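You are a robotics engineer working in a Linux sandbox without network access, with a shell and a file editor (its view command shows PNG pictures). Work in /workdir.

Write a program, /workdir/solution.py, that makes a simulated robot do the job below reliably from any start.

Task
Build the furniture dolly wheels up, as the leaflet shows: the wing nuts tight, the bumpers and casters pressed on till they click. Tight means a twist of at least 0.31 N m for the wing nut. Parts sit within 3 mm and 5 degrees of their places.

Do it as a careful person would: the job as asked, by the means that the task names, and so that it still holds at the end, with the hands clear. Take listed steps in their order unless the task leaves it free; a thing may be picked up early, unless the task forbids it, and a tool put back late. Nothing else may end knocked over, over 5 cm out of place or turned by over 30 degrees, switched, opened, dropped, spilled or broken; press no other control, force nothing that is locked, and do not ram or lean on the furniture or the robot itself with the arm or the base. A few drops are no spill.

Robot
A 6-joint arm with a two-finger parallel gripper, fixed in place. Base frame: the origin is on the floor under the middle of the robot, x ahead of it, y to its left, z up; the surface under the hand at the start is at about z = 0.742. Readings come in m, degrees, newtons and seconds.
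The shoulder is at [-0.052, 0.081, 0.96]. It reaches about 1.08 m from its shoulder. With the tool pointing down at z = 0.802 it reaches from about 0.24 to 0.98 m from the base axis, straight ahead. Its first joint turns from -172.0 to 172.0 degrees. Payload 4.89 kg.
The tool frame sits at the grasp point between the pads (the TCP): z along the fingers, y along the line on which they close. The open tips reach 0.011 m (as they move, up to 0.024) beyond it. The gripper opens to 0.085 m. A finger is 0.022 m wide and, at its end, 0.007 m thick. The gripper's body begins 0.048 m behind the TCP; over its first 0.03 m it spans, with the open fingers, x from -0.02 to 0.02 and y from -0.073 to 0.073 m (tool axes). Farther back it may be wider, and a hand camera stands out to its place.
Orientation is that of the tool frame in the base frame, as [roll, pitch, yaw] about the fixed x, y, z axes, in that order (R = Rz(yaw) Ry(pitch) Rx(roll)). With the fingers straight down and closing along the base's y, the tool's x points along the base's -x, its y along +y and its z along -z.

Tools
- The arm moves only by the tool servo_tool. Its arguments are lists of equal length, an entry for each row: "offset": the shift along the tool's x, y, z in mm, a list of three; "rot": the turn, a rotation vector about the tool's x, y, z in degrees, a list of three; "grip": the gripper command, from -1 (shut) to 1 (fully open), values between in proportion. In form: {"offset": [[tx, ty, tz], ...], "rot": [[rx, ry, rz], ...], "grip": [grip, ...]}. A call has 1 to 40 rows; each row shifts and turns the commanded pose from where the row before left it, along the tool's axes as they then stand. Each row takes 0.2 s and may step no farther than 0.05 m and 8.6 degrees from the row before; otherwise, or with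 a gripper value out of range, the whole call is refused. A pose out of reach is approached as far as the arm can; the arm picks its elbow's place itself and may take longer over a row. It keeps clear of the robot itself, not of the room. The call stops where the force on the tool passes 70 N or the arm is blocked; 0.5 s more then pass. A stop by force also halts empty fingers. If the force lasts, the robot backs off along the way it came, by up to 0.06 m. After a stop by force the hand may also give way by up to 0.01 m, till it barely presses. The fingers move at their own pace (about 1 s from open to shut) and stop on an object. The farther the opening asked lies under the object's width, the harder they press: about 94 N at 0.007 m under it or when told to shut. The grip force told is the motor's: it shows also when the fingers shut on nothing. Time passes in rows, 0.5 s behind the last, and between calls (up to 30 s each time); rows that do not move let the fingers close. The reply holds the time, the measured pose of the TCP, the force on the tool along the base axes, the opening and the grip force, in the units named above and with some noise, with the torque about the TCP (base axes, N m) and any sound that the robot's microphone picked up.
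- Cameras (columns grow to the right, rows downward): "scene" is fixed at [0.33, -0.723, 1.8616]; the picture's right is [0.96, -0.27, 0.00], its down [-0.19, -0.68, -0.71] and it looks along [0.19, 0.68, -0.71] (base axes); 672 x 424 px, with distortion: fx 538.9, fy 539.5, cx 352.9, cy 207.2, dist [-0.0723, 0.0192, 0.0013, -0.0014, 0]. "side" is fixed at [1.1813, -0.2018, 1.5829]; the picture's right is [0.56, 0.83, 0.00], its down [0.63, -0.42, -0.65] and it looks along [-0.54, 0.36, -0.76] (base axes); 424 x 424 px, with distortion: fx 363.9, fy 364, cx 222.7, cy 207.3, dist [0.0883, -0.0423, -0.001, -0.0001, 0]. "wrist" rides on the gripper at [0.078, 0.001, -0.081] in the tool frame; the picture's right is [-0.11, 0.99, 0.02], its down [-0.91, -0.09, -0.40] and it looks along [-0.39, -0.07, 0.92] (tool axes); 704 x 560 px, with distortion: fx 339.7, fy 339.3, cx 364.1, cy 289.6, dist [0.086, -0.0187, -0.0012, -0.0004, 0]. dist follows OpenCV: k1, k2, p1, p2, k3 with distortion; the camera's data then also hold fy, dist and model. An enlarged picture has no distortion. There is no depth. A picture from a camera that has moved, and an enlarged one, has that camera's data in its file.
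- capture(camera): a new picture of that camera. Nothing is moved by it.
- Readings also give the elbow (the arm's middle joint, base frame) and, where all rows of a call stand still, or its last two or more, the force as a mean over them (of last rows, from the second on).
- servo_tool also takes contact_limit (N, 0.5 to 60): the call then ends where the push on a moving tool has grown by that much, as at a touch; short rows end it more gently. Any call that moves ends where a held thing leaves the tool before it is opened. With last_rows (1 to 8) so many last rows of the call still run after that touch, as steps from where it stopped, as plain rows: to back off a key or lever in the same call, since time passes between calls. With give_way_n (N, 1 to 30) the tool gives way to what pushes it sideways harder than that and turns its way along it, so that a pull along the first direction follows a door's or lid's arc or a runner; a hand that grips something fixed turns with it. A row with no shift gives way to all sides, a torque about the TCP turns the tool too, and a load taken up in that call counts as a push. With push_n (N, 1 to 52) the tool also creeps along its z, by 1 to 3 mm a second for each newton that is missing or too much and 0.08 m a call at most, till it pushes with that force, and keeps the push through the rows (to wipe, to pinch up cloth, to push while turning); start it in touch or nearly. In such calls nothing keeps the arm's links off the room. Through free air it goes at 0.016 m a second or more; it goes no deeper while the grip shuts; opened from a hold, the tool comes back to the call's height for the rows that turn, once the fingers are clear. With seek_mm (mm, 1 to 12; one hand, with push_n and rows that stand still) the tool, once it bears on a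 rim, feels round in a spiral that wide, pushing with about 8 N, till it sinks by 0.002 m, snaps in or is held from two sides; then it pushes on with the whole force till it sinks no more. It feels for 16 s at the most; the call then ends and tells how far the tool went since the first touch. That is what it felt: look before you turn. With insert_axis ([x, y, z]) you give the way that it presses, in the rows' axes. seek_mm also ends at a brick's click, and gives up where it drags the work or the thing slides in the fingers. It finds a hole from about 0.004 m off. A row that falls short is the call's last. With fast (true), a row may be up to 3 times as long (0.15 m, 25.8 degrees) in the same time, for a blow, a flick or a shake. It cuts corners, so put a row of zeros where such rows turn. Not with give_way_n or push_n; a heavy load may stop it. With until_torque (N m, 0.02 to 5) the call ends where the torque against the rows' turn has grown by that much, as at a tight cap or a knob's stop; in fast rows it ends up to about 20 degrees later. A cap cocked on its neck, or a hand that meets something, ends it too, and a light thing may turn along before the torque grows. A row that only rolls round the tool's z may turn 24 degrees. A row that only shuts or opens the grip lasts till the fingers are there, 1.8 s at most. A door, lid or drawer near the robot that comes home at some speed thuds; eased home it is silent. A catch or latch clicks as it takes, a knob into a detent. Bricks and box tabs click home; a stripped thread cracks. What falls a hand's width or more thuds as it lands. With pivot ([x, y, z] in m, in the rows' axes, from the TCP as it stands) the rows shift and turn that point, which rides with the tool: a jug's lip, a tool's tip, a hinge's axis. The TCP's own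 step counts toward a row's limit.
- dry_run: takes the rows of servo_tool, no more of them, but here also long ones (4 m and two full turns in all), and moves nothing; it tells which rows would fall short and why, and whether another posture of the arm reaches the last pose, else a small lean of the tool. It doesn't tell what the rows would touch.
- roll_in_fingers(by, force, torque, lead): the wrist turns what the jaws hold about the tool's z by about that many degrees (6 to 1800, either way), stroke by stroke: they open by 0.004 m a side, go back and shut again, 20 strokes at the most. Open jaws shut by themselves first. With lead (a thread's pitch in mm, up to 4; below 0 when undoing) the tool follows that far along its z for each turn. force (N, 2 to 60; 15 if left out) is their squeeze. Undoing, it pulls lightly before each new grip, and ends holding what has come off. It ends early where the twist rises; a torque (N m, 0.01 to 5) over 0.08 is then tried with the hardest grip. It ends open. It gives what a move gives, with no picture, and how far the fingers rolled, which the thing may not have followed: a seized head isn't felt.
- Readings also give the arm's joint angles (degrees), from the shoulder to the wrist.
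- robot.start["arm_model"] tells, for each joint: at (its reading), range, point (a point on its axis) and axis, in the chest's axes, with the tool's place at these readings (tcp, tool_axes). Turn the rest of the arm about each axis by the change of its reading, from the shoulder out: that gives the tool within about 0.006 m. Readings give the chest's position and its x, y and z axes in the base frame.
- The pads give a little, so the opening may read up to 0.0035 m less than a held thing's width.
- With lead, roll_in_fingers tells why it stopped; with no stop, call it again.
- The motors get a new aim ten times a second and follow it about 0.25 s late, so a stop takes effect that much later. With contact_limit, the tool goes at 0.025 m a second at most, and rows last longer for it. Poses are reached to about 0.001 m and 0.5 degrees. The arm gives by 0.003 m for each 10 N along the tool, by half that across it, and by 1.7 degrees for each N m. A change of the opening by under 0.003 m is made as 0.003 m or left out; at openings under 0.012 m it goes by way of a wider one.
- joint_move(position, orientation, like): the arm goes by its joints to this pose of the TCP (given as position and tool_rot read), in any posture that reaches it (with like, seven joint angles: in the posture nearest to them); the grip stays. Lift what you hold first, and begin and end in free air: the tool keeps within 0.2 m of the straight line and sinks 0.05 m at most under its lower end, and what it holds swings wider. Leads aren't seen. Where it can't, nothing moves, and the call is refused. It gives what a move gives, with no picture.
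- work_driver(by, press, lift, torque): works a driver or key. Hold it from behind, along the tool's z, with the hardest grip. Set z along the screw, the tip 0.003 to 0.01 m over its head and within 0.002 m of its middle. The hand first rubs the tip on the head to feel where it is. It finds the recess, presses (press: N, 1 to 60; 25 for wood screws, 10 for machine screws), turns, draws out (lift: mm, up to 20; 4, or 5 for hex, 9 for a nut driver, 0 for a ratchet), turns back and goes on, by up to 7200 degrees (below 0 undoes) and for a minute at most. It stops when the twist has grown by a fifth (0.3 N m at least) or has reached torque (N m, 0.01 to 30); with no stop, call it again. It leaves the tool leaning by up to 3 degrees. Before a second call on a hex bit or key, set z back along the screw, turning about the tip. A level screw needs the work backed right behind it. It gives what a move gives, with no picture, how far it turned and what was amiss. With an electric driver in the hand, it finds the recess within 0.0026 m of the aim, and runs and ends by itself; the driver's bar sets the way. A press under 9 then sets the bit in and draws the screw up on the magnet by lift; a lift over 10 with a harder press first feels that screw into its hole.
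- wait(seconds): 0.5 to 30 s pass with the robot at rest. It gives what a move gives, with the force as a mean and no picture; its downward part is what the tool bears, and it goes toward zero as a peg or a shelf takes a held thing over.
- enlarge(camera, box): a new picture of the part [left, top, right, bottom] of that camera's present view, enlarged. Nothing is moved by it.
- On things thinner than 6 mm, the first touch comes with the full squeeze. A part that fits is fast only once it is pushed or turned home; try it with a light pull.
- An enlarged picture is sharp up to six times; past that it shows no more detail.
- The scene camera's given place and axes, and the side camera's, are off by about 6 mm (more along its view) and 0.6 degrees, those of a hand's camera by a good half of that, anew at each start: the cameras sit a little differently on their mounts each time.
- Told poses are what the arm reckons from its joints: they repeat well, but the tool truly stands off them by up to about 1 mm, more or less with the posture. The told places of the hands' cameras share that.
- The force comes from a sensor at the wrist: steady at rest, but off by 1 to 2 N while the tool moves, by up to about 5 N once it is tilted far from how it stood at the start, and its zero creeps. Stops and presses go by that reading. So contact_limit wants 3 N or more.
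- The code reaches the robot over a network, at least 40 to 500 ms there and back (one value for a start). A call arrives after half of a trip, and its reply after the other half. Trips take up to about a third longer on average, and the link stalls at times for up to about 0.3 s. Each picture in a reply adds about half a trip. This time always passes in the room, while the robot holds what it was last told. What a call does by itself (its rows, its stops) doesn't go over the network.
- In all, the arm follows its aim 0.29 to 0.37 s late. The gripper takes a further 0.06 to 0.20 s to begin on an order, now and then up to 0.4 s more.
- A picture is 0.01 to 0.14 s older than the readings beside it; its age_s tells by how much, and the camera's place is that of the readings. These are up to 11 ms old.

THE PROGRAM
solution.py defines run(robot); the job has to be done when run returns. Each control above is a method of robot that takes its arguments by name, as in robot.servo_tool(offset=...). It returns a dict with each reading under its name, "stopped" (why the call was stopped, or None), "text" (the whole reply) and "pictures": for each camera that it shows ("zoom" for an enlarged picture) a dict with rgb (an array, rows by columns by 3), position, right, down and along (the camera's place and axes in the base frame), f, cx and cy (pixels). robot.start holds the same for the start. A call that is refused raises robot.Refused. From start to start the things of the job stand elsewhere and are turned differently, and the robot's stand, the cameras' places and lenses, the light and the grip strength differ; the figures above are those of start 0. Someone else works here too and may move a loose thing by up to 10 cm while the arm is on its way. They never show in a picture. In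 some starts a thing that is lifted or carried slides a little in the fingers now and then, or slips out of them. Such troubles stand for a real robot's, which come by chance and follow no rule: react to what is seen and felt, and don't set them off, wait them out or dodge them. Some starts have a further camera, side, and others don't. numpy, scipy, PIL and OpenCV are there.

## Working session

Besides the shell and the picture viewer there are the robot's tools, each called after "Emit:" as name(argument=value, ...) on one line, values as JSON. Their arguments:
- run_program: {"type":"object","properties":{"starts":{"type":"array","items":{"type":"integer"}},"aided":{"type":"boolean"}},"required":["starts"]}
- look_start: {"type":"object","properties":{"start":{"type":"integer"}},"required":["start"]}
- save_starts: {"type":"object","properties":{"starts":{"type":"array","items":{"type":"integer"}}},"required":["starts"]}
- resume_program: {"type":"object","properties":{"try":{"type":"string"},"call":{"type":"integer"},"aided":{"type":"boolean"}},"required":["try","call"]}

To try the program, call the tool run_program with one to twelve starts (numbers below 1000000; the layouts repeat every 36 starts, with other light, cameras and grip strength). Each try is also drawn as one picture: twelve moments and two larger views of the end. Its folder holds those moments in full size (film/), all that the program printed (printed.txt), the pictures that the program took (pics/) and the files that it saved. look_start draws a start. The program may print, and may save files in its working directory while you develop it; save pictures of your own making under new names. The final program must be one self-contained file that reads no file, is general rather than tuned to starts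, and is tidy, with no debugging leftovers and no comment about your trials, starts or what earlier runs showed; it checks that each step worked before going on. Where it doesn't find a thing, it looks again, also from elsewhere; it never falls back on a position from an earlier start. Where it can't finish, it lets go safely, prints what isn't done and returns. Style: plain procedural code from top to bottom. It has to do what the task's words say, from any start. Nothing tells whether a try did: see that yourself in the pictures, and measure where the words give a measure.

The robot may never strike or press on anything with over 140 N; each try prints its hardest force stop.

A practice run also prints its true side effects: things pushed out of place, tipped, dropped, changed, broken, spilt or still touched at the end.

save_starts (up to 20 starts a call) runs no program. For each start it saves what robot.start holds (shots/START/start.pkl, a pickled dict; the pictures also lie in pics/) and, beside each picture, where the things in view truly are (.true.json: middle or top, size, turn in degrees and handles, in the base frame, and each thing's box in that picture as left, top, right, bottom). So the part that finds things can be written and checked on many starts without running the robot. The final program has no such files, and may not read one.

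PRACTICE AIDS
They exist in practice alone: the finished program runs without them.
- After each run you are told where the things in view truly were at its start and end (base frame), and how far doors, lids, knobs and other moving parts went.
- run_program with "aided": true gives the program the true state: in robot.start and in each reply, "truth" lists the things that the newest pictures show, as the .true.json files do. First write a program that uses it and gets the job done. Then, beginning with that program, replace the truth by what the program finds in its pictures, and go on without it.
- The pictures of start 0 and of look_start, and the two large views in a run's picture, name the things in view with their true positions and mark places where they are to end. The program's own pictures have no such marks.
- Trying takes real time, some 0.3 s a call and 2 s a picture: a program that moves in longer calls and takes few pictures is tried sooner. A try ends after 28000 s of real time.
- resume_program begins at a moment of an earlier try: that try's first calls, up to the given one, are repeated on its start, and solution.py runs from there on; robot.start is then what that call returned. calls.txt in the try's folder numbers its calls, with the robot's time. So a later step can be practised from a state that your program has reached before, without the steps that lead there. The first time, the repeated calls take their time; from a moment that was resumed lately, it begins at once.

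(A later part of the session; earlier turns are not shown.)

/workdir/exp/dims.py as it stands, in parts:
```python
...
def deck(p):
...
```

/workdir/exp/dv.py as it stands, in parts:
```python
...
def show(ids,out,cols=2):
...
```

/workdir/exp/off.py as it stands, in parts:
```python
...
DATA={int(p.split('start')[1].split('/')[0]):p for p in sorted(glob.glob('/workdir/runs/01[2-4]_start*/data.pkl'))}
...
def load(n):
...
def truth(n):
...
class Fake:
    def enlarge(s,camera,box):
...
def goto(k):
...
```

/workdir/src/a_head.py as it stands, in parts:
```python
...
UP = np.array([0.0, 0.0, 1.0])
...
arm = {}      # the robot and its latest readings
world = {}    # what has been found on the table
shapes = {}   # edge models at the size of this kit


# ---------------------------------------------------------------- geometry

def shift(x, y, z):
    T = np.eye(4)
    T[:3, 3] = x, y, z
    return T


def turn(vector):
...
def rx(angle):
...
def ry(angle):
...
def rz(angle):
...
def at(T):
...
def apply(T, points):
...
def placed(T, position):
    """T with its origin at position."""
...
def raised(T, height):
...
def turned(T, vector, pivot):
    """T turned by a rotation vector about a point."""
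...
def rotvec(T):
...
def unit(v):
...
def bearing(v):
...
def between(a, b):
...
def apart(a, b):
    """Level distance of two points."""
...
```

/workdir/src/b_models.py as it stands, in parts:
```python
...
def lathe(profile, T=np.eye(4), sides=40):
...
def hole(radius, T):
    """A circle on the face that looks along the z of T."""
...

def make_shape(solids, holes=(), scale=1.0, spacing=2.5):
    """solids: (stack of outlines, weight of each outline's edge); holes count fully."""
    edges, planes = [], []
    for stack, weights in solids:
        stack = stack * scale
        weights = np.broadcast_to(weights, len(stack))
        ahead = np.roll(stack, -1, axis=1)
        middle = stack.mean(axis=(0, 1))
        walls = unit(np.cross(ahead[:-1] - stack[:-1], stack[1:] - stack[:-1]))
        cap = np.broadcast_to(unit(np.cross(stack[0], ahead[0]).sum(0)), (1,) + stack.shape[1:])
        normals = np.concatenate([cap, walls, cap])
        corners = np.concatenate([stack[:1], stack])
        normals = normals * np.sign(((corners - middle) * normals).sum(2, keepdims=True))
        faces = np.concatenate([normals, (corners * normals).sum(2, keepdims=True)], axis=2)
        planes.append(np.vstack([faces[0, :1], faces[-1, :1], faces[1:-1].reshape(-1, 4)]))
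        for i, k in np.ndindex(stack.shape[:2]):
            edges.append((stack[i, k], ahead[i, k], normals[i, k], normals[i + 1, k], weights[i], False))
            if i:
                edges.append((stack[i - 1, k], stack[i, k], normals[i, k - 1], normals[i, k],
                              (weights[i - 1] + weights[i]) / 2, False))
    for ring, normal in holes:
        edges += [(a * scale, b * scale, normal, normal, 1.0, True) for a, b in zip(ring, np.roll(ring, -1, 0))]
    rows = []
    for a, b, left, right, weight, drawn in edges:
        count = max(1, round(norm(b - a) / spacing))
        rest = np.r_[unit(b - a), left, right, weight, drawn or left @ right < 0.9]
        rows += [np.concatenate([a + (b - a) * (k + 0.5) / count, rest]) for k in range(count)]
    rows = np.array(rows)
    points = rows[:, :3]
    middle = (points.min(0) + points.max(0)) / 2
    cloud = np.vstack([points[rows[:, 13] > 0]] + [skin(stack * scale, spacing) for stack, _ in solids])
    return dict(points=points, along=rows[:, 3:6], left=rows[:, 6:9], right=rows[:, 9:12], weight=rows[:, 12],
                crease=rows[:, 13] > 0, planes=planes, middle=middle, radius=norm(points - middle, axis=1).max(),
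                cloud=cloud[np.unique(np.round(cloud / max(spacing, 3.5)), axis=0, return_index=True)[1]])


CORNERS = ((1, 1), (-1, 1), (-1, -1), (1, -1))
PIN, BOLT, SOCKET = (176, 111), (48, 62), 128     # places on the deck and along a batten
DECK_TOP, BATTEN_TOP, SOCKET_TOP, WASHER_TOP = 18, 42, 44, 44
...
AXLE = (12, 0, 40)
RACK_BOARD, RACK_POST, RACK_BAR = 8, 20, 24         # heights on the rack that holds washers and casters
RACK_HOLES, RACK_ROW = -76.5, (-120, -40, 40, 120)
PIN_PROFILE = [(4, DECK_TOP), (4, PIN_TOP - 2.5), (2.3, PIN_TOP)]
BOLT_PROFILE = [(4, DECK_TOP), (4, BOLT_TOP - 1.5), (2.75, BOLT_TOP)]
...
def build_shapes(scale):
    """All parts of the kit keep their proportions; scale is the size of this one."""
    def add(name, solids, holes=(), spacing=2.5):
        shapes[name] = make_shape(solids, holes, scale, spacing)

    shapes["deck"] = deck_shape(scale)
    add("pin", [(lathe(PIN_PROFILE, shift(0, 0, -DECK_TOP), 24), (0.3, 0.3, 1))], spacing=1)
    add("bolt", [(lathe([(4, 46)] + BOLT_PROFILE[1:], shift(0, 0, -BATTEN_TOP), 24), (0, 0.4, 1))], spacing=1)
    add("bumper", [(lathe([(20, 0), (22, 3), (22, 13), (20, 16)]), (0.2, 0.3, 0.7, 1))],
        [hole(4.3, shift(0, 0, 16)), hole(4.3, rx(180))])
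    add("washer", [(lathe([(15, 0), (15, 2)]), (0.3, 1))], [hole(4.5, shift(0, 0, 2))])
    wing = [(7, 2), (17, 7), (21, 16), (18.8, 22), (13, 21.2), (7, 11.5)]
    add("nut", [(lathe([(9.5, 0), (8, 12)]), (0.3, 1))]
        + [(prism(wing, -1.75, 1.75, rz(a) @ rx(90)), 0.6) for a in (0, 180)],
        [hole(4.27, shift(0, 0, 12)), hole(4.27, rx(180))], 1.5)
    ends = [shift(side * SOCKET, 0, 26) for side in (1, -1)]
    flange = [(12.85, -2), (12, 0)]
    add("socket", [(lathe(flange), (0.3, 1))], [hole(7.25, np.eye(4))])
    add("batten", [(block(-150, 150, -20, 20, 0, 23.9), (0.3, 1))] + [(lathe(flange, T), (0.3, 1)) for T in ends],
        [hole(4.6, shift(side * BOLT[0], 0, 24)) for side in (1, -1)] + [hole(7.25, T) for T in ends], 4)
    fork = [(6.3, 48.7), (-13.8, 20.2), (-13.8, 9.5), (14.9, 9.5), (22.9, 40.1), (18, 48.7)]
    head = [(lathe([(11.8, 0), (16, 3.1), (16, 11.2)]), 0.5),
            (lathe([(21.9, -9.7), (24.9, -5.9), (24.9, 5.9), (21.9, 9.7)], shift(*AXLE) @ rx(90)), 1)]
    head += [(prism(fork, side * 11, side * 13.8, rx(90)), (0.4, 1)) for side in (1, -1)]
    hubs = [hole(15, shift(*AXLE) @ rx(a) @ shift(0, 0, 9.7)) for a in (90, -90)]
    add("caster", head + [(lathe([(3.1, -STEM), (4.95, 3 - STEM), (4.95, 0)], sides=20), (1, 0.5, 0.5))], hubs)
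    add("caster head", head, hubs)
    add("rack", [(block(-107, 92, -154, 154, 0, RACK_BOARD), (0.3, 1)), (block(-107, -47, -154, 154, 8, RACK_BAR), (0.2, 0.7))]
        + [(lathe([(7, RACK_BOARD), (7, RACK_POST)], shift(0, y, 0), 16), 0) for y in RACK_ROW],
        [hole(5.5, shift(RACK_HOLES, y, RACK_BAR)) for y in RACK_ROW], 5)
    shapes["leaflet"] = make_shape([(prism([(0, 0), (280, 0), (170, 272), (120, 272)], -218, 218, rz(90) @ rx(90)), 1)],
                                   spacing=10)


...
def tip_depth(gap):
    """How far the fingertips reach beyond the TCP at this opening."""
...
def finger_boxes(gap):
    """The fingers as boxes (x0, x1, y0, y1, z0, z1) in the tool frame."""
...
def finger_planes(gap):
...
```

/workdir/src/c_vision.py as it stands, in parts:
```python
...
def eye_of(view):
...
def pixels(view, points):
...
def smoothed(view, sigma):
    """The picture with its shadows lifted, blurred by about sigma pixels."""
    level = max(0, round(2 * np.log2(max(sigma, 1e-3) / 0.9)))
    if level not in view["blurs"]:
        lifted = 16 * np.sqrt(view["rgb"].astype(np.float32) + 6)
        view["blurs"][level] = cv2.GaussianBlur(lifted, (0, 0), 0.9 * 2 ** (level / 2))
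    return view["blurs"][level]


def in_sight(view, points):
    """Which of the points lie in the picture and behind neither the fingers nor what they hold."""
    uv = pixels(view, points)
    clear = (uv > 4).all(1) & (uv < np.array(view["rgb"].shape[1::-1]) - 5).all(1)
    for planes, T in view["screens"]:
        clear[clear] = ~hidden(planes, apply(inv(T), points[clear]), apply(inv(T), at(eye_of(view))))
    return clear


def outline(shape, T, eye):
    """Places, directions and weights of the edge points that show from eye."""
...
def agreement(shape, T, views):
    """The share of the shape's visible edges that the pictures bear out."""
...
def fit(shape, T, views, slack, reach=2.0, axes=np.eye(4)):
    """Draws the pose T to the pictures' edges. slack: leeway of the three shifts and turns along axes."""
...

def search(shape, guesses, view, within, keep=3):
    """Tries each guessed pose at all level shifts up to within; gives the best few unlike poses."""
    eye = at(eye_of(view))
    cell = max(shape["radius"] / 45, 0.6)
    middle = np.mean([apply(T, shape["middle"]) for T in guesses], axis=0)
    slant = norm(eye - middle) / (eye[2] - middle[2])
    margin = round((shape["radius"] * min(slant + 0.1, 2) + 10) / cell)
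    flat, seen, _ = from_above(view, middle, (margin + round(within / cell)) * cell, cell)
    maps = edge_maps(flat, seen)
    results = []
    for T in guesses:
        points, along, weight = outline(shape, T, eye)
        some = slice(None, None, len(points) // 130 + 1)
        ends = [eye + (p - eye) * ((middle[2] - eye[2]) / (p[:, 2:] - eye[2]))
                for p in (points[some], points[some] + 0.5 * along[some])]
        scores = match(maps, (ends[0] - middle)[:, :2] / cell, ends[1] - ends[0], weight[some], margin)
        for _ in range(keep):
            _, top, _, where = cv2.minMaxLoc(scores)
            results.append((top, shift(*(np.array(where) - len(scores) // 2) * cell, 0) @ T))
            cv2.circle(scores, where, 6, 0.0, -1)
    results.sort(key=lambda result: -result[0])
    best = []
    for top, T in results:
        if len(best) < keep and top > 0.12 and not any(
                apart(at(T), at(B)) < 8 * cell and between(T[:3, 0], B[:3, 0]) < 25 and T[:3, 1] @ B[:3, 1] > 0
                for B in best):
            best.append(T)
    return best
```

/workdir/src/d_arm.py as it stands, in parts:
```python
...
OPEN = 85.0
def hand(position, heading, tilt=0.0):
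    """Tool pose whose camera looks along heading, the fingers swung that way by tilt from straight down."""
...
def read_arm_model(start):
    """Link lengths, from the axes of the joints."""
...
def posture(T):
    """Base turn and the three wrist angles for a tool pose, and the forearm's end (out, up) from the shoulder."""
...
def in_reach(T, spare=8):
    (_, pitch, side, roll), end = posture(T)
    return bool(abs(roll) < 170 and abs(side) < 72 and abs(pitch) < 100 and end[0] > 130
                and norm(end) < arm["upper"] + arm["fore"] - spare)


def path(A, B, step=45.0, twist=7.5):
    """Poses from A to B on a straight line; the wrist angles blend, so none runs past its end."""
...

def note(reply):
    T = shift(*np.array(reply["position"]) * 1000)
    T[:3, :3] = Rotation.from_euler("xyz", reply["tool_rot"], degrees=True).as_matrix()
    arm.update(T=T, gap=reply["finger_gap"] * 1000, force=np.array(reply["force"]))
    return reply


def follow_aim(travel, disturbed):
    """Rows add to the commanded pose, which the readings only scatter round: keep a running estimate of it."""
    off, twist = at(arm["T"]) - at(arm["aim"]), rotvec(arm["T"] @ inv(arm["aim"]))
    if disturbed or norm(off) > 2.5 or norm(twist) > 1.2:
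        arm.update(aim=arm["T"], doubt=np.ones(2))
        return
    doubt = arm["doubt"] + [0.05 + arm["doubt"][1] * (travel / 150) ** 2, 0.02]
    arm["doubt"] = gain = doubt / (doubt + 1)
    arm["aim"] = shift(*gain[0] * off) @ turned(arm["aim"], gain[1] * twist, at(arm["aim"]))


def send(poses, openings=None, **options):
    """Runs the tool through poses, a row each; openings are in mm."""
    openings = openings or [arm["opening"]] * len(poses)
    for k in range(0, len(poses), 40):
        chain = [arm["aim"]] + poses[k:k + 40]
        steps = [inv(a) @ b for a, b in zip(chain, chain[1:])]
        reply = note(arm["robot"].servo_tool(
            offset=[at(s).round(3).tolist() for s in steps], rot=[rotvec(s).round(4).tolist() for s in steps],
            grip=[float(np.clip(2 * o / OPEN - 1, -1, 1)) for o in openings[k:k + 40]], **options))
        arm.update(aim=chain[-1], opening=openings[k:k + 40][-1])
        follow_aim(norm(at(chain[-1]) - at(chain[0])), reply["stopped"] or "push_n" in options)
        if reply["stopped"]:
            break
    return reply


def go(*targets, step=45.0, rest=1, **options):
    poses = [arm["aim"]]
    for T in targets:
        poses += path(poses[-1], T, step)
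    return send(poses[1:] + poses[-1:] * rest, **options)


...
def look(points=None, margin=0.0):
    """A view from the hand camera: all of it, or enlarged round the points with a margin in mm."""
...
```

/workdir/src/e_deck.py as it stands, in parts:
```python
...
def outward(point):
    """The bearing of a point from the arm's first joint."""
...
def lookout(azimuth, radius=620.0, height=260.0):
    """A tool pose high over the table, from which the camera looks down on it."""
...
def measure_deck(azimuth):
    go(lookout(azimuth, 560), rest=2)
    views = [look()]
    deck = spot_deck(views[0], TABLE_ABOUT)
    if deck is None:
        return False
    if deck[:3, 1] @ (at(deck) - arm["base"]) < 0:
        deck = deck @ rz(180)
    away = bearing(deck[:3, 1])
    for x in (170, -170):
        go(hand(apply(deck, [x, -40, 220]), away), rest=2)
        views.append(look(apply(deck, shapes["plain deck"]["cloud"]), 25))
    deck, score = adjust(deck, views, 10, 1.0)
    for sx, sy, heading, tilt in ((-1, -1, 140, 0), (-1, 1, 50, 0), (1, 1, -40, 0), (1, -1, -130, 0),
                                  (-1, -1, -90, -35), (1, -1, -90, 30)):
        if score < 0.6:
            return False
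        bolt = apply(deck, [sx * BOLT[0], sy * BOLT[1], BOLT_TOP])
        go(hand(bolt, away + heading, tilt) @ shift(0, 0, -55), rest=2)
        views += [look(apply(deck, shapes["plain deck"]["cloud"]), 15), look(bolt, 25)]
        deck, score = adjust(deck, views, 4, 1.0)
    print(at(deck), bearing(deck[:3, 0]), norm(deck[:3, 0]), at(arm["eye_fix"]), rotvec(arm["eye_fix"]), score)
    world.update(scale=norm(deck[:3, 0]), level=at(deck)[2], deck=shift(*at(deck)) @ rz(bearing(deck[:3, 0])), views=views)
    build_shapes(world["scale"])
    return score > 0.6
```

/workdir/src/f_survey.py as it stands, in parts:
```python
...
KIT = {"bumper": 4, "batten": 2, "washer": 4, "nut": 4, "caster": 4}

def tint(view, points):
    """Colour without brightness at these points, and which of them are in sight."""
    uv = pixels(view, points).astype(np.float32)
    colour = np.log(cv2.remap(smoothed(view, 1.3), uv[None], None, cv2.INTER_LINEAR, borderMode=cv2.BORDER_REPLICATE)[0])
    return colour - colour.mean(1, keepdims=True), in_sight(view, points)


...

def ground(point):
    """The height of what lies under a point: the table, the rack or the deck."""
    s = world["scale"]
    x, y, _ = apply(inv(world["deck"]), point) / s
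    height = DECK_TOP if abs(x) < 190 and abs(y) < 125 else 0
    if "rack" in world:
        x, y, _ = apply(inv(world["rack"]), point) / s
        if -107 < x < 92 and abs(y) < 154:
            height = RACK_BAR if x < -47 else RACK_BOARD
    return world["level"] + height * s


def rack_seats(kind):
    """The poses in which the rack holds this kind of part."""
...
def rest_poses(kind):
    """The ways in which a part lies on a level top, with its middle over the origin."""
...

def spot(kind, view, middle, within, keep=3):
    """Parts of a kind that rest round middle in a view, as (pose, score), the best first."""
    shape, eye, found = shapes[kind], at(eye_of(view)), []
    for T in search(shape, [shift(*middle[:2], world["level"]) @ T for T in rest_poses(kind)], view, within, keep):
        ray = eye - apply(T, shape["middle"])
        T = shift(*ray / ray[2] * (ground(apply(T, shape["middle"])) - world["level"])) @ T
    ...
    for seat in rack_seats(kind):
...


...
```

View /workdir/v/m.png

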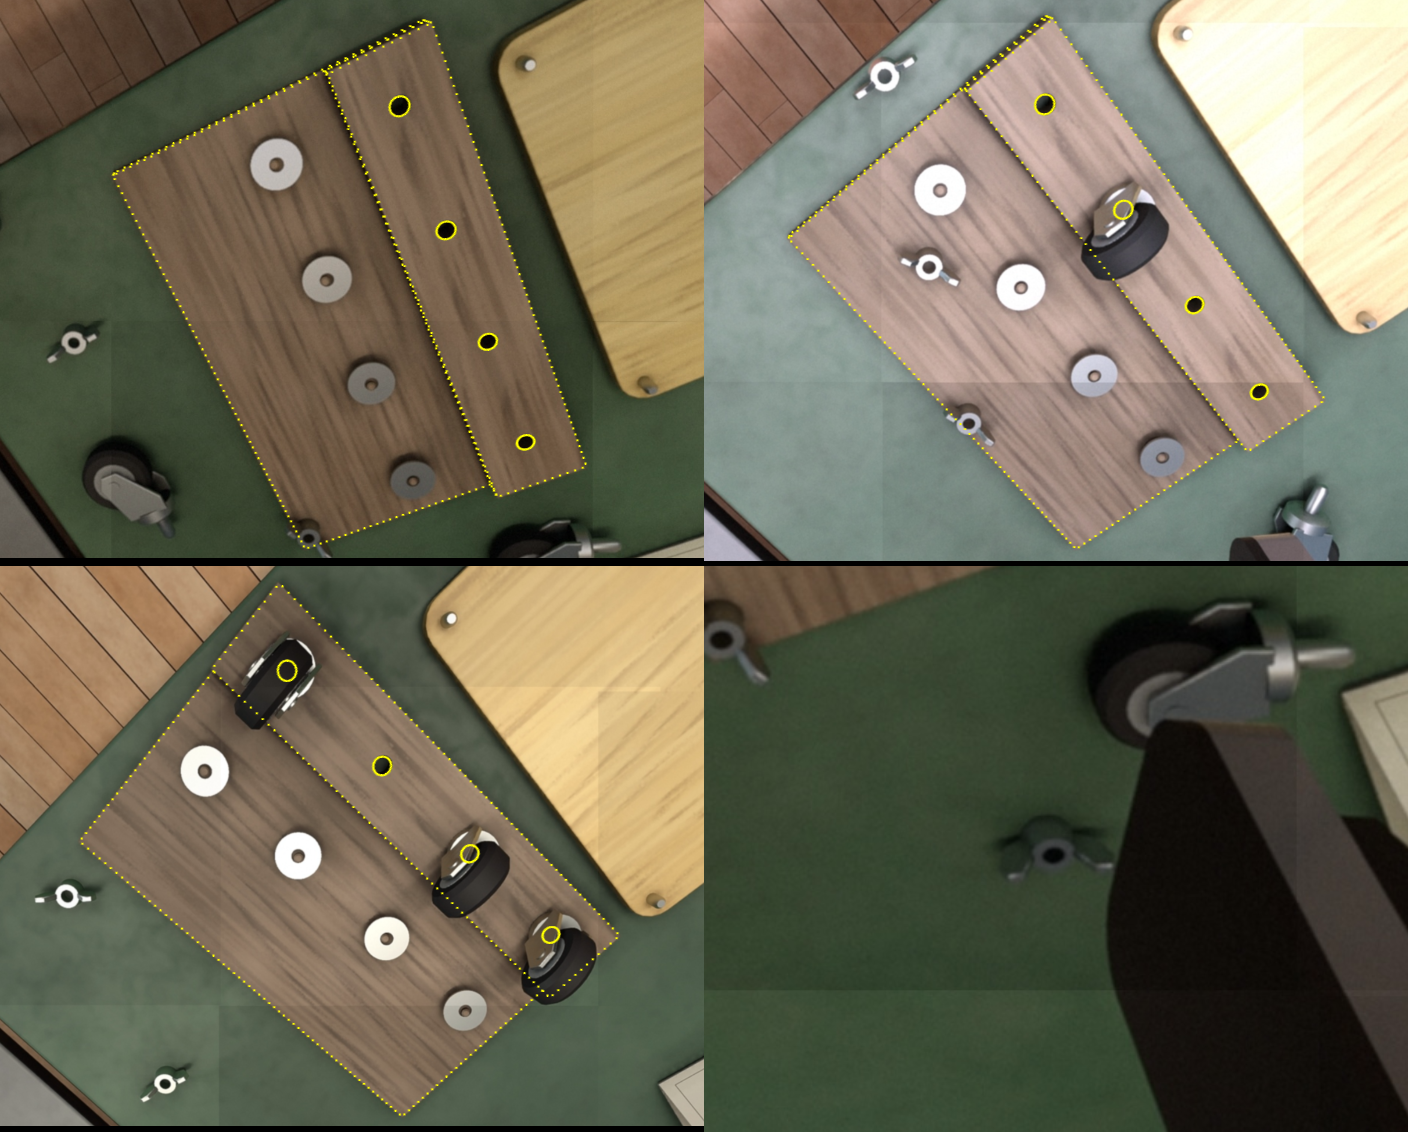

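```bash
cd /workdir && python3 - <<'EOF'
s=open('src/c_vision.py').read()
s=s.replace('''    """The picture with its shadows lifted, blurred by about sigma pixels."""''','''    """The picture at a set brightness with its shadows lifted, blurred by about sigma pixels."""''')
s=s.replace('''        lifted = 16 * np.sqrt(view["rgb"].astype(np.float32) + 6)
''','''        lifted = np.sqrt(view["rgb"].astype(np.float32) + 6)
        lifted *= 220 / lifted.mean()
''')
s=s.replace('''cell = max(shape["radius"] / 45, 0.6)''','''cell = max(0.5, shape["radius"] / 150, min(within / 100, shape["radius"] / 36))''')
open('src/c_vision.py','w').write(s)
s=open('src/f_survey.py').read()
s=s[:s.index('def tint(')]+s[s.index('def ground('):s.index('def spot(')]+'''def best_fit(shape, guesses, view, within, slack):
    """The best (pose, score) that a search round the guesses leads to."""
    found = [fit(shape, T, [view], slack, 2) for T in search(shape, guesses, view, within, 2) or guesses[:1]]
    return max(found, key=lambda result: result[1])


def pin_down(name, T, within, yaws=(0,)):
    """Enlarges a thing that is about at the pose T and fits it there."""
    shape, lean = shapes[name], 2 * name.startswith("caster")
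    view = look(apply(T, shape["cloud"]), within)
    pivot = at(T) if name == "caster head" else apply(T, shape["middle"])
    return best_fit(shape, [turned(T, UP * yaw, pivot) for yaw in yaws], view, within, (3, 3, 0, lean, lean, 8))


def spot(kind, view, middle, within):
    """Parts of a kind that rest round middle in the present view, as (pose, score), the best first."""
    shape, eye, found = shapes[kind], at(eye_of(view)), []
    for T in search(shape, [shift(*middle[:2], world["level"]) @ T for T in rest_poses(kind)], view, within, 4):
        ray = eye - apply(T, shape["middle"])
        T = shift(*ray / ray[2] * (ground(apply(T, shape["middle"])) - world["level"])) @ T
        if kind == "batten":
            found.append(pin_down(kind, T, 25, np.arange(-2, 2.1, 0.5)))
        elif not any(apart(at(T), at(seat)) < 25 for seat in rack_seats(kind)):
            T, score = fit(shape, T, [view], (3, 3, 0, 0, 0, 8), 2)
            if score > 0.45:
                found.append(pin_down(kind, T, 5))
    for seat in rack_seats(kind):
        if abs(at(seat) - middle)[:2].max() < within:
            found.append(pin_down("caster head", seat, 5, range(0, 360, 10)) if kind == "caster" else pin_down(kind, seat, 5))
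    return sorted(found, key=lambda result: -result[1])


def find_leaflet(views):
    """The leaflet is a bright board that leans back, somewhere behind the deck."""
    places = apply(world["deck"], np.mgrid[-300:301:7, 130:420:5, 0:1].reshape(3, -1).T)
    brightness = [np.log(smoothed(view, 1.2)[..., 0]) for view in views]
    results = []
    for yaw, lean in itertools.product(range(-30, 31, 2), (25, 29, 33)):
        T, contrast, rims = placed(world["deck"], np.zeros(3)) @ rz(yaw), 0, []
        for grow in (-5, 7):
            corners = np.array([(x * (207 + grow), 0, 148 + z * (148 + grow)) for x, z in CORNERS])
            rims.append(apply(T @ rx(-lean), np.linspace(corners, np.roll(corners, -1, 0), 7)[1:-1].reshape(-1, 3)))
        for view, picture in zip(views, brightness):
            inside, outside = (cv2.remap(picture, pixels(view, places[:, None] + rim).astype(np.float32), None,
                                         cv2.INTER_LINEAR, borderMode=cv2.BORDER_REPLICATE) for rim in rims)
            contrast += np.clip(inside - outside, -0.25, 0.25).mean(1) / len(views)
        results.append((contrast.max(), placed(T, places[contrast.argmax()])))
    contrast, T = max(results, key=lambda result: result[0])
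    print("leaflet", contrast, at(inv(world["deck"]) @ T))
    if contrast > 0.04:
        world["leaflet"] = T


def find_rack(view):
    guesses = [shift(*at(view["tool"])[:2], world["level"]) @ rz(yaw) for yaw in range(0, 360, 2)]
    for T in search(shapes["rack"], guesses, view, 320, 3):
        flips = [flip + yaw for flip in (0, 180) for yaw in np.arange(-2, 2.1, 0.5)]
        T, score = pin_down("rack", T, 30, flips)
        print("rack %.2f" % score, end=' ')
        if score > world.get("rack score", 0.55):
            world["rack"], world["rack score"] = T, score

'''
open('src/f_survey.py','w').write(s)
EOF
cat > /tmp/t.py <<'EOF'
exec(open('/workdir/exp/off.py').read())
NAMES={'caster batten':'batten','washer':'washer','corner bumper':'bumper','wing nut':'nut','caster':'caster'}
for n in sorted(DATA)[int(sys.argv[1])::2]:
    d=load(n); t1=time.process_time(); D=world['deck']; vs=[]
    for k in range(3): goto(k); vs.append(look())
    print('=====',n,end=' '); find_leaflet(vs)
    F=[]
    for k in range(3):
        goto(k); find_rack(vs[k]); F+=[('batten',T,sc,k) for T,sc in spot('batten',vs[k],at(vs[k]['tool']),350)]
    nt=0; print()
    for m in apply(D,np.mgrid[-750:751:150,-300:451:150,0:1].reshape(3,-1).T):
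        R=m+np.array([(x*75,y*75,0) for x,y in CORNERS]); k=min(range(3),key=lambda k:apart(m,at(vs[k]['told']))-400*in_sight(vs[k],R).mean())
        if not 330<apart(m,arm['base'])<1120: continue
        goto(k); v=look(m,135); nt+=1
        for kind in ('bumper','washer','nut','caster'): F+=[(kind,T,sc,k) for T,sc in spot(kind,v,m,95)]
    for kind in KIT:
        K=[]
        for f in sorted([f for f in F if f[0]==kind],key=lambda f:-f[2]):
            c=apply(f[1],shapes[kind]['middle'] if kind!='caster' else [3.5,0,14.5])
            if not any(apart(c,o[0])<25 for o in K): K.append((c,f[2]))
        tr=[np.array(t['centre'])*1000 for t in truth(n) if NAMES[t['name']]==kind]
        print(kind[:3],' '.join('%.0f(%s)'%(sc*100,'%.0f'%min(norm(c-t) for t in tr) if min(norm(c-t) for t in tr)<30 else '-') for c,sc in K[:KIT[kind]+1]),end=' | ')
    print(nt,round(time.process_time()-t1))
EOF
export OMP_NUM_THREADS=1; python3 /tmp/t.py 0 > /tmp/o0 2>&1 & python3 /tmp/t.py 1 > /tmp/o1 2>&1; wait; cat /tmp/o0 /tmp/o1
```

```text
===== 0 leaflet 0.11565277 [ 50. 285.   0.]
rack 0.74 rack 0.73 rack 0.74 rack 0.60 rack 0.64 rack 0.51 rack 0.27 rack 0.28 rack 0.26 
bum 99(1) 94(1) 89(1) 52(-) 46(-) | bat 98(0) 93(1) 44(-) | was 100(1) 100(1) 100(1) 97(1) 53(-) | nut 91(1) 88(1) 86(-) 70(1) 50(-) | cas 89(1) 85(1) 83(-) 67(1) 22(-) | 57 33
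===== 2 leaflet 0.11939584 [-20. 195.   0.]
rack 0.37 rack 0.37 rack 0.73 rack 0.27 rack 0.27 rack 0.35 rack 0.25 rack 0.25 rack 0.22 
bum 96(1) 92(1) 81(1) 80(1) 48(-) | bat 97(1) 95(1) 41(-) | was 100(0) 98(0) 97(1) 93(0) 51(-) | nut 86(0) 85(-) 77(1) 76(1) | cas 89(1) 87(-) 83(1) 78(1) 25(-) | 52 32
===== 4 leaflet 0.13765973 [-27. 275.   0.]
rack 0.98 rack 0.61 rack 0.66 rack 0.87 rack 0.64 rack 0.50 rack 0.21 rack 0.21 rack 0.23 
bum 94(0) 90(1) 90(1) 82(1) | bat 99(1) 97(1) 54(-) | was 96(2) 93(1) 88(1) 83(1) 48(-) | nut 91(1) 89(2) 88(-) 88(1) | cas 89(1) 88(2) 83(-) 80(1) 49(-) | 57 35
===== 6 leaflet 0.14533184 [ 50. 265.   0.]
rack 0.82 rack 0.77 rack 0.58 rack 0.69 rack 0.48 rack 0.26 rack 0.20 rack 0.24 rack 0.26 
bum 92(2) 91(2) 90(2) 89(1) 51(-) | bat 98(1) 98(1) 39(-) | was 100(1) 100(1) 100(1) 100(2) 55(-) | nut 96(-) 96(1) 90(2) 87(1) | cas 91(-) 85(2) 78(3) 23(-) 19(-) | 58 33
===== 8 leaflet 0.100264385 [-27. 280.   0.]
rack 0.81 rack 0.61 rack 0.34 rack 0.74 rack 0.42 rack 0.53 rack 0.21 rack 0.21 rack 0.21 
bum 97(1) 96(1) 84(1) 77(1) | bat 97(1) 94(1) 39(-) | was 91(1) 86(1) 84(1) 76(1) 46(-) | nut 96(1) 82(-) 82(1) 81(1) | cas 79(1) 72(1) 70(-) 18(-) 16(-) | 49 28
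===== 10 leaflet 0.09876207 [ 64. 265.   0.]
rack 0.87 rack 0.55 rack 0.62 rack 0.71 rack 0.55 rack 0.71 rack 0.31 rack 0.36 rack 0.41 
bum 99(1) 96(2) 96(1) 96(1) 52(-) | bat 100(0) 99(1) 43(-) | was 100(1) 100(1) 100(1) 89(1) 52(-) | nut 92(1) 88(1) 85(1) 49(-) 42(-) | cas 92(1) 91(-) 88(1) 82(1) 52(29) | 54 33
===== 1 leaflet 0.10186243 [-48. 190.   0.]
rack 0.68 rack 0.68 rack 0.68 rack 0.38 rack 0.50 rack 0.71 rack 0.28 rack 0.29 rack 0.28 
bum 98(1) 97(0) 96(1) 95(1) | bat 100(1) 99(1) 44(-) | was 100(1) 100(1) 100(1) 95(1) 51(-) | nut 92(1) 88(0) 87(-) 85(1) 57(-) | cas 94(1) 89(0) 82(-) 80(1) 52(-) | 57 32
===== 3 leaflet 0.1362276 [ -6. 270.   0.]
rack 0.97 rack 0.97 rack 0.58 rack 0.87 rack 0.64 rack 0.87 rack 0.30 rack 0.30 rack 0.39 
bum 98(1) 76(2) 72(2) 71(2) 46(-) | bat 98(1) 96(2) 42(-) | was 85(2) 84(1) 71(1) 71(2) 50(-) | nut 91(1) 67(1) 61(1) | cas 90(1) 73(1) 69(-) 54(7) 23(-) | 50 29
===== 5 leaflet 0.14480558 [-97. 230.   0.]
rack 0.85 rack 0.86 rack 0.67 rack 0.57 rack 0.52 rack 0.80 rack 0.23 rack 0.24 rack 0.24 
bum 95(0) 94(0) 93(0) 92(1) | bat 100(1) 100(1) 45(-) | was 100(2) 91(1) 78(1) 71(1) 54(-) | nut 93(1) 88(1) 87(1) 85(-) 43(-) | cas 92(1) 88(1) 83(1) 83(-) 57(-) | 55 32
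===== 7 leaflet 0.1245057 [-181.  230.    0.]
rack 0.82 rack 0.23 rack 0.34 rack 0.54 rack 0.77 rack 0.27 rack 0.23 rack 0.36 rack 0.39 
bum 99(2) 93(1) 90(2) 89(2) 48(-) | bat 98(2) 98(2) 41(-) | was 100(2) 100(2) 100(2) 100(2) 51(-) | nut 91(2) 87(2) 87(-) 75(1) 49(-) | cas 90(3) 89(-) 89(2) 71(15) 68(17) | 56 31
===== 9 leaflet 0.13295369 [ 22. 295.   0.]
rack 0.90 rack 0.52 rack 0.60 rack 0.86 rack 0.60 rack 0.33 rack 0.35 rack 0.34 rack 0.25 
bum 70(1) 68(1) 67(1) 62(1) | bat 97(1) 95(1) 44(-) | was 84(2) 72(2) 66(2) 61(1) 51(-) | nut 60(-) 58(1) 48(1) 47(-) 44(1) | cas 87(-) 84(2) 75(2) 23(-) 20(-) | 49 28
===== 14 leaflet 0.101043165 [ 36. 270.   0.]
rack 0.87 rack 0.67 rack 0.38 rack 0.60 rack 0.73 rack 0.21 rack 0.33 rack 0.31 rack 0.40 
bum 99(1) 97(1) 96(0) 93(1) | bat 98(1) 98(1) 34(-) | was 100(0) 100(1) 97(0) 97(1) 49(-) | nut 91(1) 91(0) 90(-) 84(1) 51(-) | cas 95(-) 91(1) 90(1) 83(-) 48(-) | 52 32
```

```bash
cd /workdir && python3 - <<'EOF'
s=open('src/a_head.py').read()
s=s.replace('''shapes = {}   # edge models at the size of this kit
''','''shapes = {}   # edge models at the size of this kit


class Setback(Exception):
    """A step did not go as planned."""


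def log(*a):  #D
    np.set_printoptions(precision=1, suppress=True, linewidth=200)  #D
    print("%.0f" % arm.get("clock", 0), *[round(float(x), 2) if isinstance(x, (float, np.floating)) else x for x in a], flush=True)  #D
''')
open('src/a_head.py','w').write(s)

s=open('src/b_models.py').read()
s=s.replace('def make_shape(solids, holes=(), scale=1.0, spacing=2.5):','def make_shape(solids, holes=(), scale=1.0, spacing=2.5, middle=None):')
s=s.replace('    middle = (points.min(0) + points.max(0)) / 2\n','    middle = (points.min(0) + points.max(0)) / 2 if middle is None else np.array(middle) * scale\n')
s=s.replace('''        middle = stack.mean(axis=(0, 1))
''','')
s=s.replace('np.sign(((corners - middle) * normals)','np.sign(((corners - stack.mean(axis=(0, 1))) * normals)')
s=s.replace('''    def add(name, solids, holes=(), spacing=2.5):
        shapes[name] = make_shape(solids, holes, scale, spacing)''','''    def add(name, solids, holes=(), spacing=2.5, middle=None):
        shapes[name] = make_shape(solids, holes, scale, spacing, middle)''')
s=s.replace('(1, 0.5, 0.5))], hubs)','(1, 0.5, 0.5))], hubs,\n        middle=AXLE)')
s=s.replace('''add("bolt", [(lathe([(4, 46)] + BOLT_PROFILE[1:], shift(0, 0, -BATTEN_TOP), 24), (0, 0.4, 1))], spacing=1)''','''add("bolt", [(lathe([(4, 46)] + BOLT_PROFILE[1:], sides=24), (0, 0.4, 1))], spacing=1)''')
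s=s.replace('''lathe(PIN_PROFILE, shift(0, 0, -DECK_TOP), 24)''','''lathe(PIN_PROFILE, sides=24)''')
s=s.replace('''add("socket", [(lathe(flange), (0.3, 1))], [hole(7.25, np.eye(4))])''','''add("socket", [(lathe(flange, shift(0, 0, SOCKET_TOP)), (0.3, 1))], [hole(7.25, shift(0, 0, SOCKET_TOP))])''')
open('src/b_models.py','w').write(s)

s=open('src/c_vision.py').read()
s=s.replace('np.array(view["rgb"].shape[1::-1]) - 5','view["size"] - 5')
s=s.replace('''def search(shape, guesses, view, within, keep=3):
    """Tries each guessed pose at all level shifts up to within; gives the best few unlike poses."""''','''def search(shape, guesses, view, within, keep=3, spread=0.0):
    """Tries each guessed pose at all level shifts up to within; gives the best few unlike poses, spread apart."""''')
s=s.replace('cv2.circle(scores, where, 6, 0.0, -1)','cv2.circle(scores, where, max(6, int(spread / cell)), 0.0, -1)')
i=s.index('    best = []\n')
s=s[:i]+'''    best = []
    for top, T in results:
        if len(best) == keep or top < 0.12:
            break
        gaps = [apart(apply(T, shape["middle"]), apply(B, shape["middle"])) for B in best]
        if all(gap > spread and (gap > 8 * cell or norm((T - B)[:3, :3]) > 0.6) for gap, B in zip(gaps, best)):
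            best.append(T)
    return best

'''
s=s.replace('gap > spread and','gap >= spread and')
open('src/c_vision.py','w').write(s)

s=open('src/d_arm.py').read()
s=s[:s.index('def note(')]+'''def note(reply):
    T = shift(*np.array(reply["position"]) * 1000)
    T[:3, :3] = Rotation.from_euler("xyz", reply["tool_rot"], degrees=True).as_matrix()
    arm.update(T=T, gap=reply["finger_gap"] * 1000, squeeze=reply["gripper_force"],
               force=np.array(reply.get("mean force", reply["force"])), twist=reply["wrist_torque"][2])
    arm["clock"] = reply["clock"]  #D
    return reply


def follow_aim(travel, stopped):
    """Rows add to the commanded pose, which the readings only scatter round: keep a running estimate of it."""
    off, twist = at(arm["T"]) - at(arm["aim"]), rotvec(arm["T"] @ inv(arm["aim"]))
    if stopped or norm(off) > 2.5 or norm(twist) > 1.2:
        arm.update(aim=arm["T"], doubt=np.ones(2))
        return
    doubt = arm["doubt"] + [0.05 + arm["doubt"][1] * (travel / 150) ** 2, 0.02]
    arm["doubt"] = gain = doubt / (doubt + 1)
    arm["aim"] = shift(*gain[0] * off) @ turned(arm["aim"], gain[1] * twist, at(arm["aim"]))


def send(poses, openings=None, loaded=False, **options):
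    """Runs the tool through poses, a row each. A loaded tool is held off its commanded pose by what it bears on."""
    openings = openings or [arm["opening"]] * len(poses)
    for k in range(0, len(poses), 40):
        chain = [arm["aim"]] + poses[k:k + 40]
        steps = [inv(a) @ b for a, b in zip(chain, chain[1:])]
        reply = note(arm["robot"].servo_tool(
            offset=[at(s).round(3).tolist() for s in steps], rot=[rotvec(s).round(4).tolist() for s in steps],
            grip=[float(np.clip(2 * o / OPEN - 1, -1, 1)) for o in openings[k:k + 40]], **options))
        arm.update(aim=chain[-1], opening=openings[k:k + 40][-1])
        extra = [l[:110] for l in reply["text"].split("\\n") if not l.startswith(("clock", "position", "tool_rot", "force", "wrist_torque", "finger_gap", "gripper_force", "joint angles", "elbow", "joints allow", "chest", "mean force")) and "as was asked" not in l]  #D
        if extra: log("  !", extra, at(arm["T"]), arm["force"])  #D
        if reply["stopped"] or not loaded:
            follow_aim(norm(at(chain[-1]) - at(chain[0])), reply["stopped"])
        if arm["held"] and arm["gap"] < arm["opening"] + 1.5:
            raise Setback("the %s slipped out of the fingers" % arm["held"]["kind"])
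        if reply["stopped"] and not (options or loaded):
            raise Setback("the arm was stopped on its way")
        if reply["stopped"]:
            break
    return reply


def go(*targets, step=45.0, rest=1, **options):
    poses = [arm["aim"]]
    for T in targets:
        poses += path(poses[-1], T, step) + [T] * rest
    return send(poses[1:], **options)


def feel(T, force=6.0, step=2.5):
    """Creeps to T; tells whether it touched something on the way."""
    return bool(go(T, step=step, contact_limit=force)["stopped"])


def set_fingers(opening, **options):
    return send([arm["aim"]], [min(opening, OPEN)], **options)


def told_pose(picture):
    T = shift(*np.array(picture["position"]) * 1000)
    T[:3, :3] = Rotation.from_matrix(np.c_[picture["right"], picture["down"], picture["along"]]).as_matrix()
    return T


def sight(tool, picture=None):
    """The view that the hand camera has from this tool pose; without a picture it only tells what would show."""
    lens, screens = picture or arm["lens"], [(finger_planes(arm["gap"]), tool)]
    if arm["held"]:
        screens.append((shapes[arm["held"]["kind"]]["planes"], tool @ arm["held"]["grip"]))
    return dict(rgb=lens["rgb"], size=np.array(lens["rgb"].shape[1::-1]), f=lens["f"], blurs={}, screens=screens,
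                centre=np.array([lens["cx"], lens["cy"]]) - 0.5, told=tool @ arm["mount"], tool=tool)


def look(points=None, margin=0.0):
    """A view from the hand camera: all of it, or enlarged round the points with a margin in mm."""
    whole = sight(arm["T"])
    size = whole["size"]
    low, high = np.zeros(2), size
    if points is not None:
        points = np.atleast_2d(points)
        uv = pixels(whole, points)
        pad = whole["f"] * margin / np.maximum(apply(inv(eye_of(whole)), points)[:, 2:], 20)
        low, high = np.clip((uv - pad).min(0), 0, size), np.clip((uv + pad).max(0), 0, size)
        half = size / 2 * np.clip(((high - low) / size).max(), 1 / 6, 1)
        middle = np.clip((low + high) / 2, half, size - half)
        low, high = middle - half, middle + half
    picture = arm["robot"].enlarge(camera="wrist", box=[int(round(v)) for v in (*low, *high)])["pictures"]["zoom"]
    return sight(told_pose(picture) @ inv(arm["mount"]), picture)


def wake(robot):
    for store in (arm, world, shapes):
        store.clear()
    arm.update(robot=robot, eye_fix=np.eye(4), doubt=np.ones(2), held=None)
    world.update(loose=[], built=[])
    note(robot.start)
    read_arm_model(robot.start)
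    lens = robot.start["pictures"].get("wrist") or robot.capture(camera="wrist")["pictures"]["wrist"]
    arm.update(aim=arm["T"], opening=OPEN, lens=lens, mount=inv(arm["T"]) @ told_pose(lens))

'''
s=s.replace('abs(roll) < 170','abs(roll) < 172')
open('src/d_arm.py','w').write(s)
s=open('src/e_deck.py').read()
s=s.replace('''    print(at(deck), bearing(deck[:3, 0]), norm(deck[:3, 0]), at(arm["eye_fix"]), rotvec(arm["eye_fix"]), score)''','''    log("deck", at(deck), bearing(deck[:3, 0]), norm(deck[:3, 0]) * 100, at(arm["eye_fix"]), rotvec(arm["eye_fix"]), score)  #D''').replace(', views=views)',')')
open('src/e_deck.py','w').write(s)
EOF
cat > src/f_survey.py <<'EOF'

# ---------------------------------------------------------------- what stands on the table
# world["loose"] lists the parts that are still to be fitted, each with its kind, pose T and score;
# world["built"] lists (kind, pose on the deck) of those that are in place.

def things(skip=None):
    """(shape name, pose) of everything known, but for one loose part."""
    return ([(name, world[name]) for name in ("deck", "rack", "leaflet") if name in world]
            + [(kind, world["deck"] @ T) for kind, T in world["built"]]
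            + [(part["kind"], part["T"]) for part in world["loose"] if part is not skip])


def cloud(name, T):
    return apply(T, shapes[name]["cloud"])


def centre(name, T):
    return apply(T, shapes[name]["middle"])


def screened(view, point, radius, others):
    """The view, knowing that these other things may stand between the camera and what lies round point."""
    ray = unit(at(eye_of(view)) - point)
    near = [(shapes[name]["planes"], T) for name, T in others if name not in ("deck", "rack")
            and norm(np.cross(centre(name, T) - point, ray)) < radius + shapes[name]["radius"]]
    return dict(view, screens=view["screens"] + near)


def ground(point):
    """The height of what lies under a point: the table, the rack, the deck or a batten on it."""
    s = world["scale"]
    x, y, _ = apply(inv(world["deck"]), point) / s
    height = DECK_TOP if abs(x) < 194 and abs(y) < 129 else 0
    if any(kind == "batten" and abs(x) < 152 and abs(y - T[1, 3] / s) < 22 for kind, T in world["built"]):
        height = BATTEN_TOP
    if "rack" in world:
        x, y, _ = apply(inv(world["rack"]), point) / s
        if -111 < x < 96 and abs(y) < 158:
            height = RACK_BAR if x < -45 else RACK_BOARD
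    return world["level"] + height * s


def settle(kind, T, eye):
    """A pose found at the table's level, slid along the line of sight up onto what it lies on."""
    middle = centre(kind, T)
    for height in np.array([BATTEN_TOP, RACK_BAR, DECK_TOP, RACK_BOARD]) * world["scale"]:
        way = (eye - middle) / (eye[2] - middle[2]) * height
        if abs(ground(middle + way) - world["level"] - height) < 1:
            return shift(*way) @ T
    return T


def rack_seats(kind):
    """The poses in which the rack holds this kind of part."""
    if "rack" not in world or kind not in ("washer", "caster"):
        return []
    x, z = (0, RACK_POST) if kind == "washer" else (RACK_HOLES, RACK_BAR)
    return [world["rack"] @ shift(*np.array([x, y, z]) * world["scale"]) for y in RACK_ROW]


def rest_poses(kind, place):
    """The ways in which a part lies on a level top, with its middle over place."""
    faces, yaws = [np.eye(4)], {"batten": range(0, 180, 2), "nut": range(0, 180, 12), "caster": range(0, 360, 10)}
    if kind == "caster":
        faces = [shift(0, 0, 16.5 * world["scale"]) @ ry(-1) @ rx(side * 93) for side in (1, -1)]
    poses = [rz(yaw) @ face for face in faces for yaw in yaws.get(kind, [0])]
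    return [shift(*place) @ shift(*-centre(kind, T)[:2], 0) @ T for T in poses]


def shown(kind, T):
    """The name of the shape that shows: a caster that stands has its stem in a hole."""
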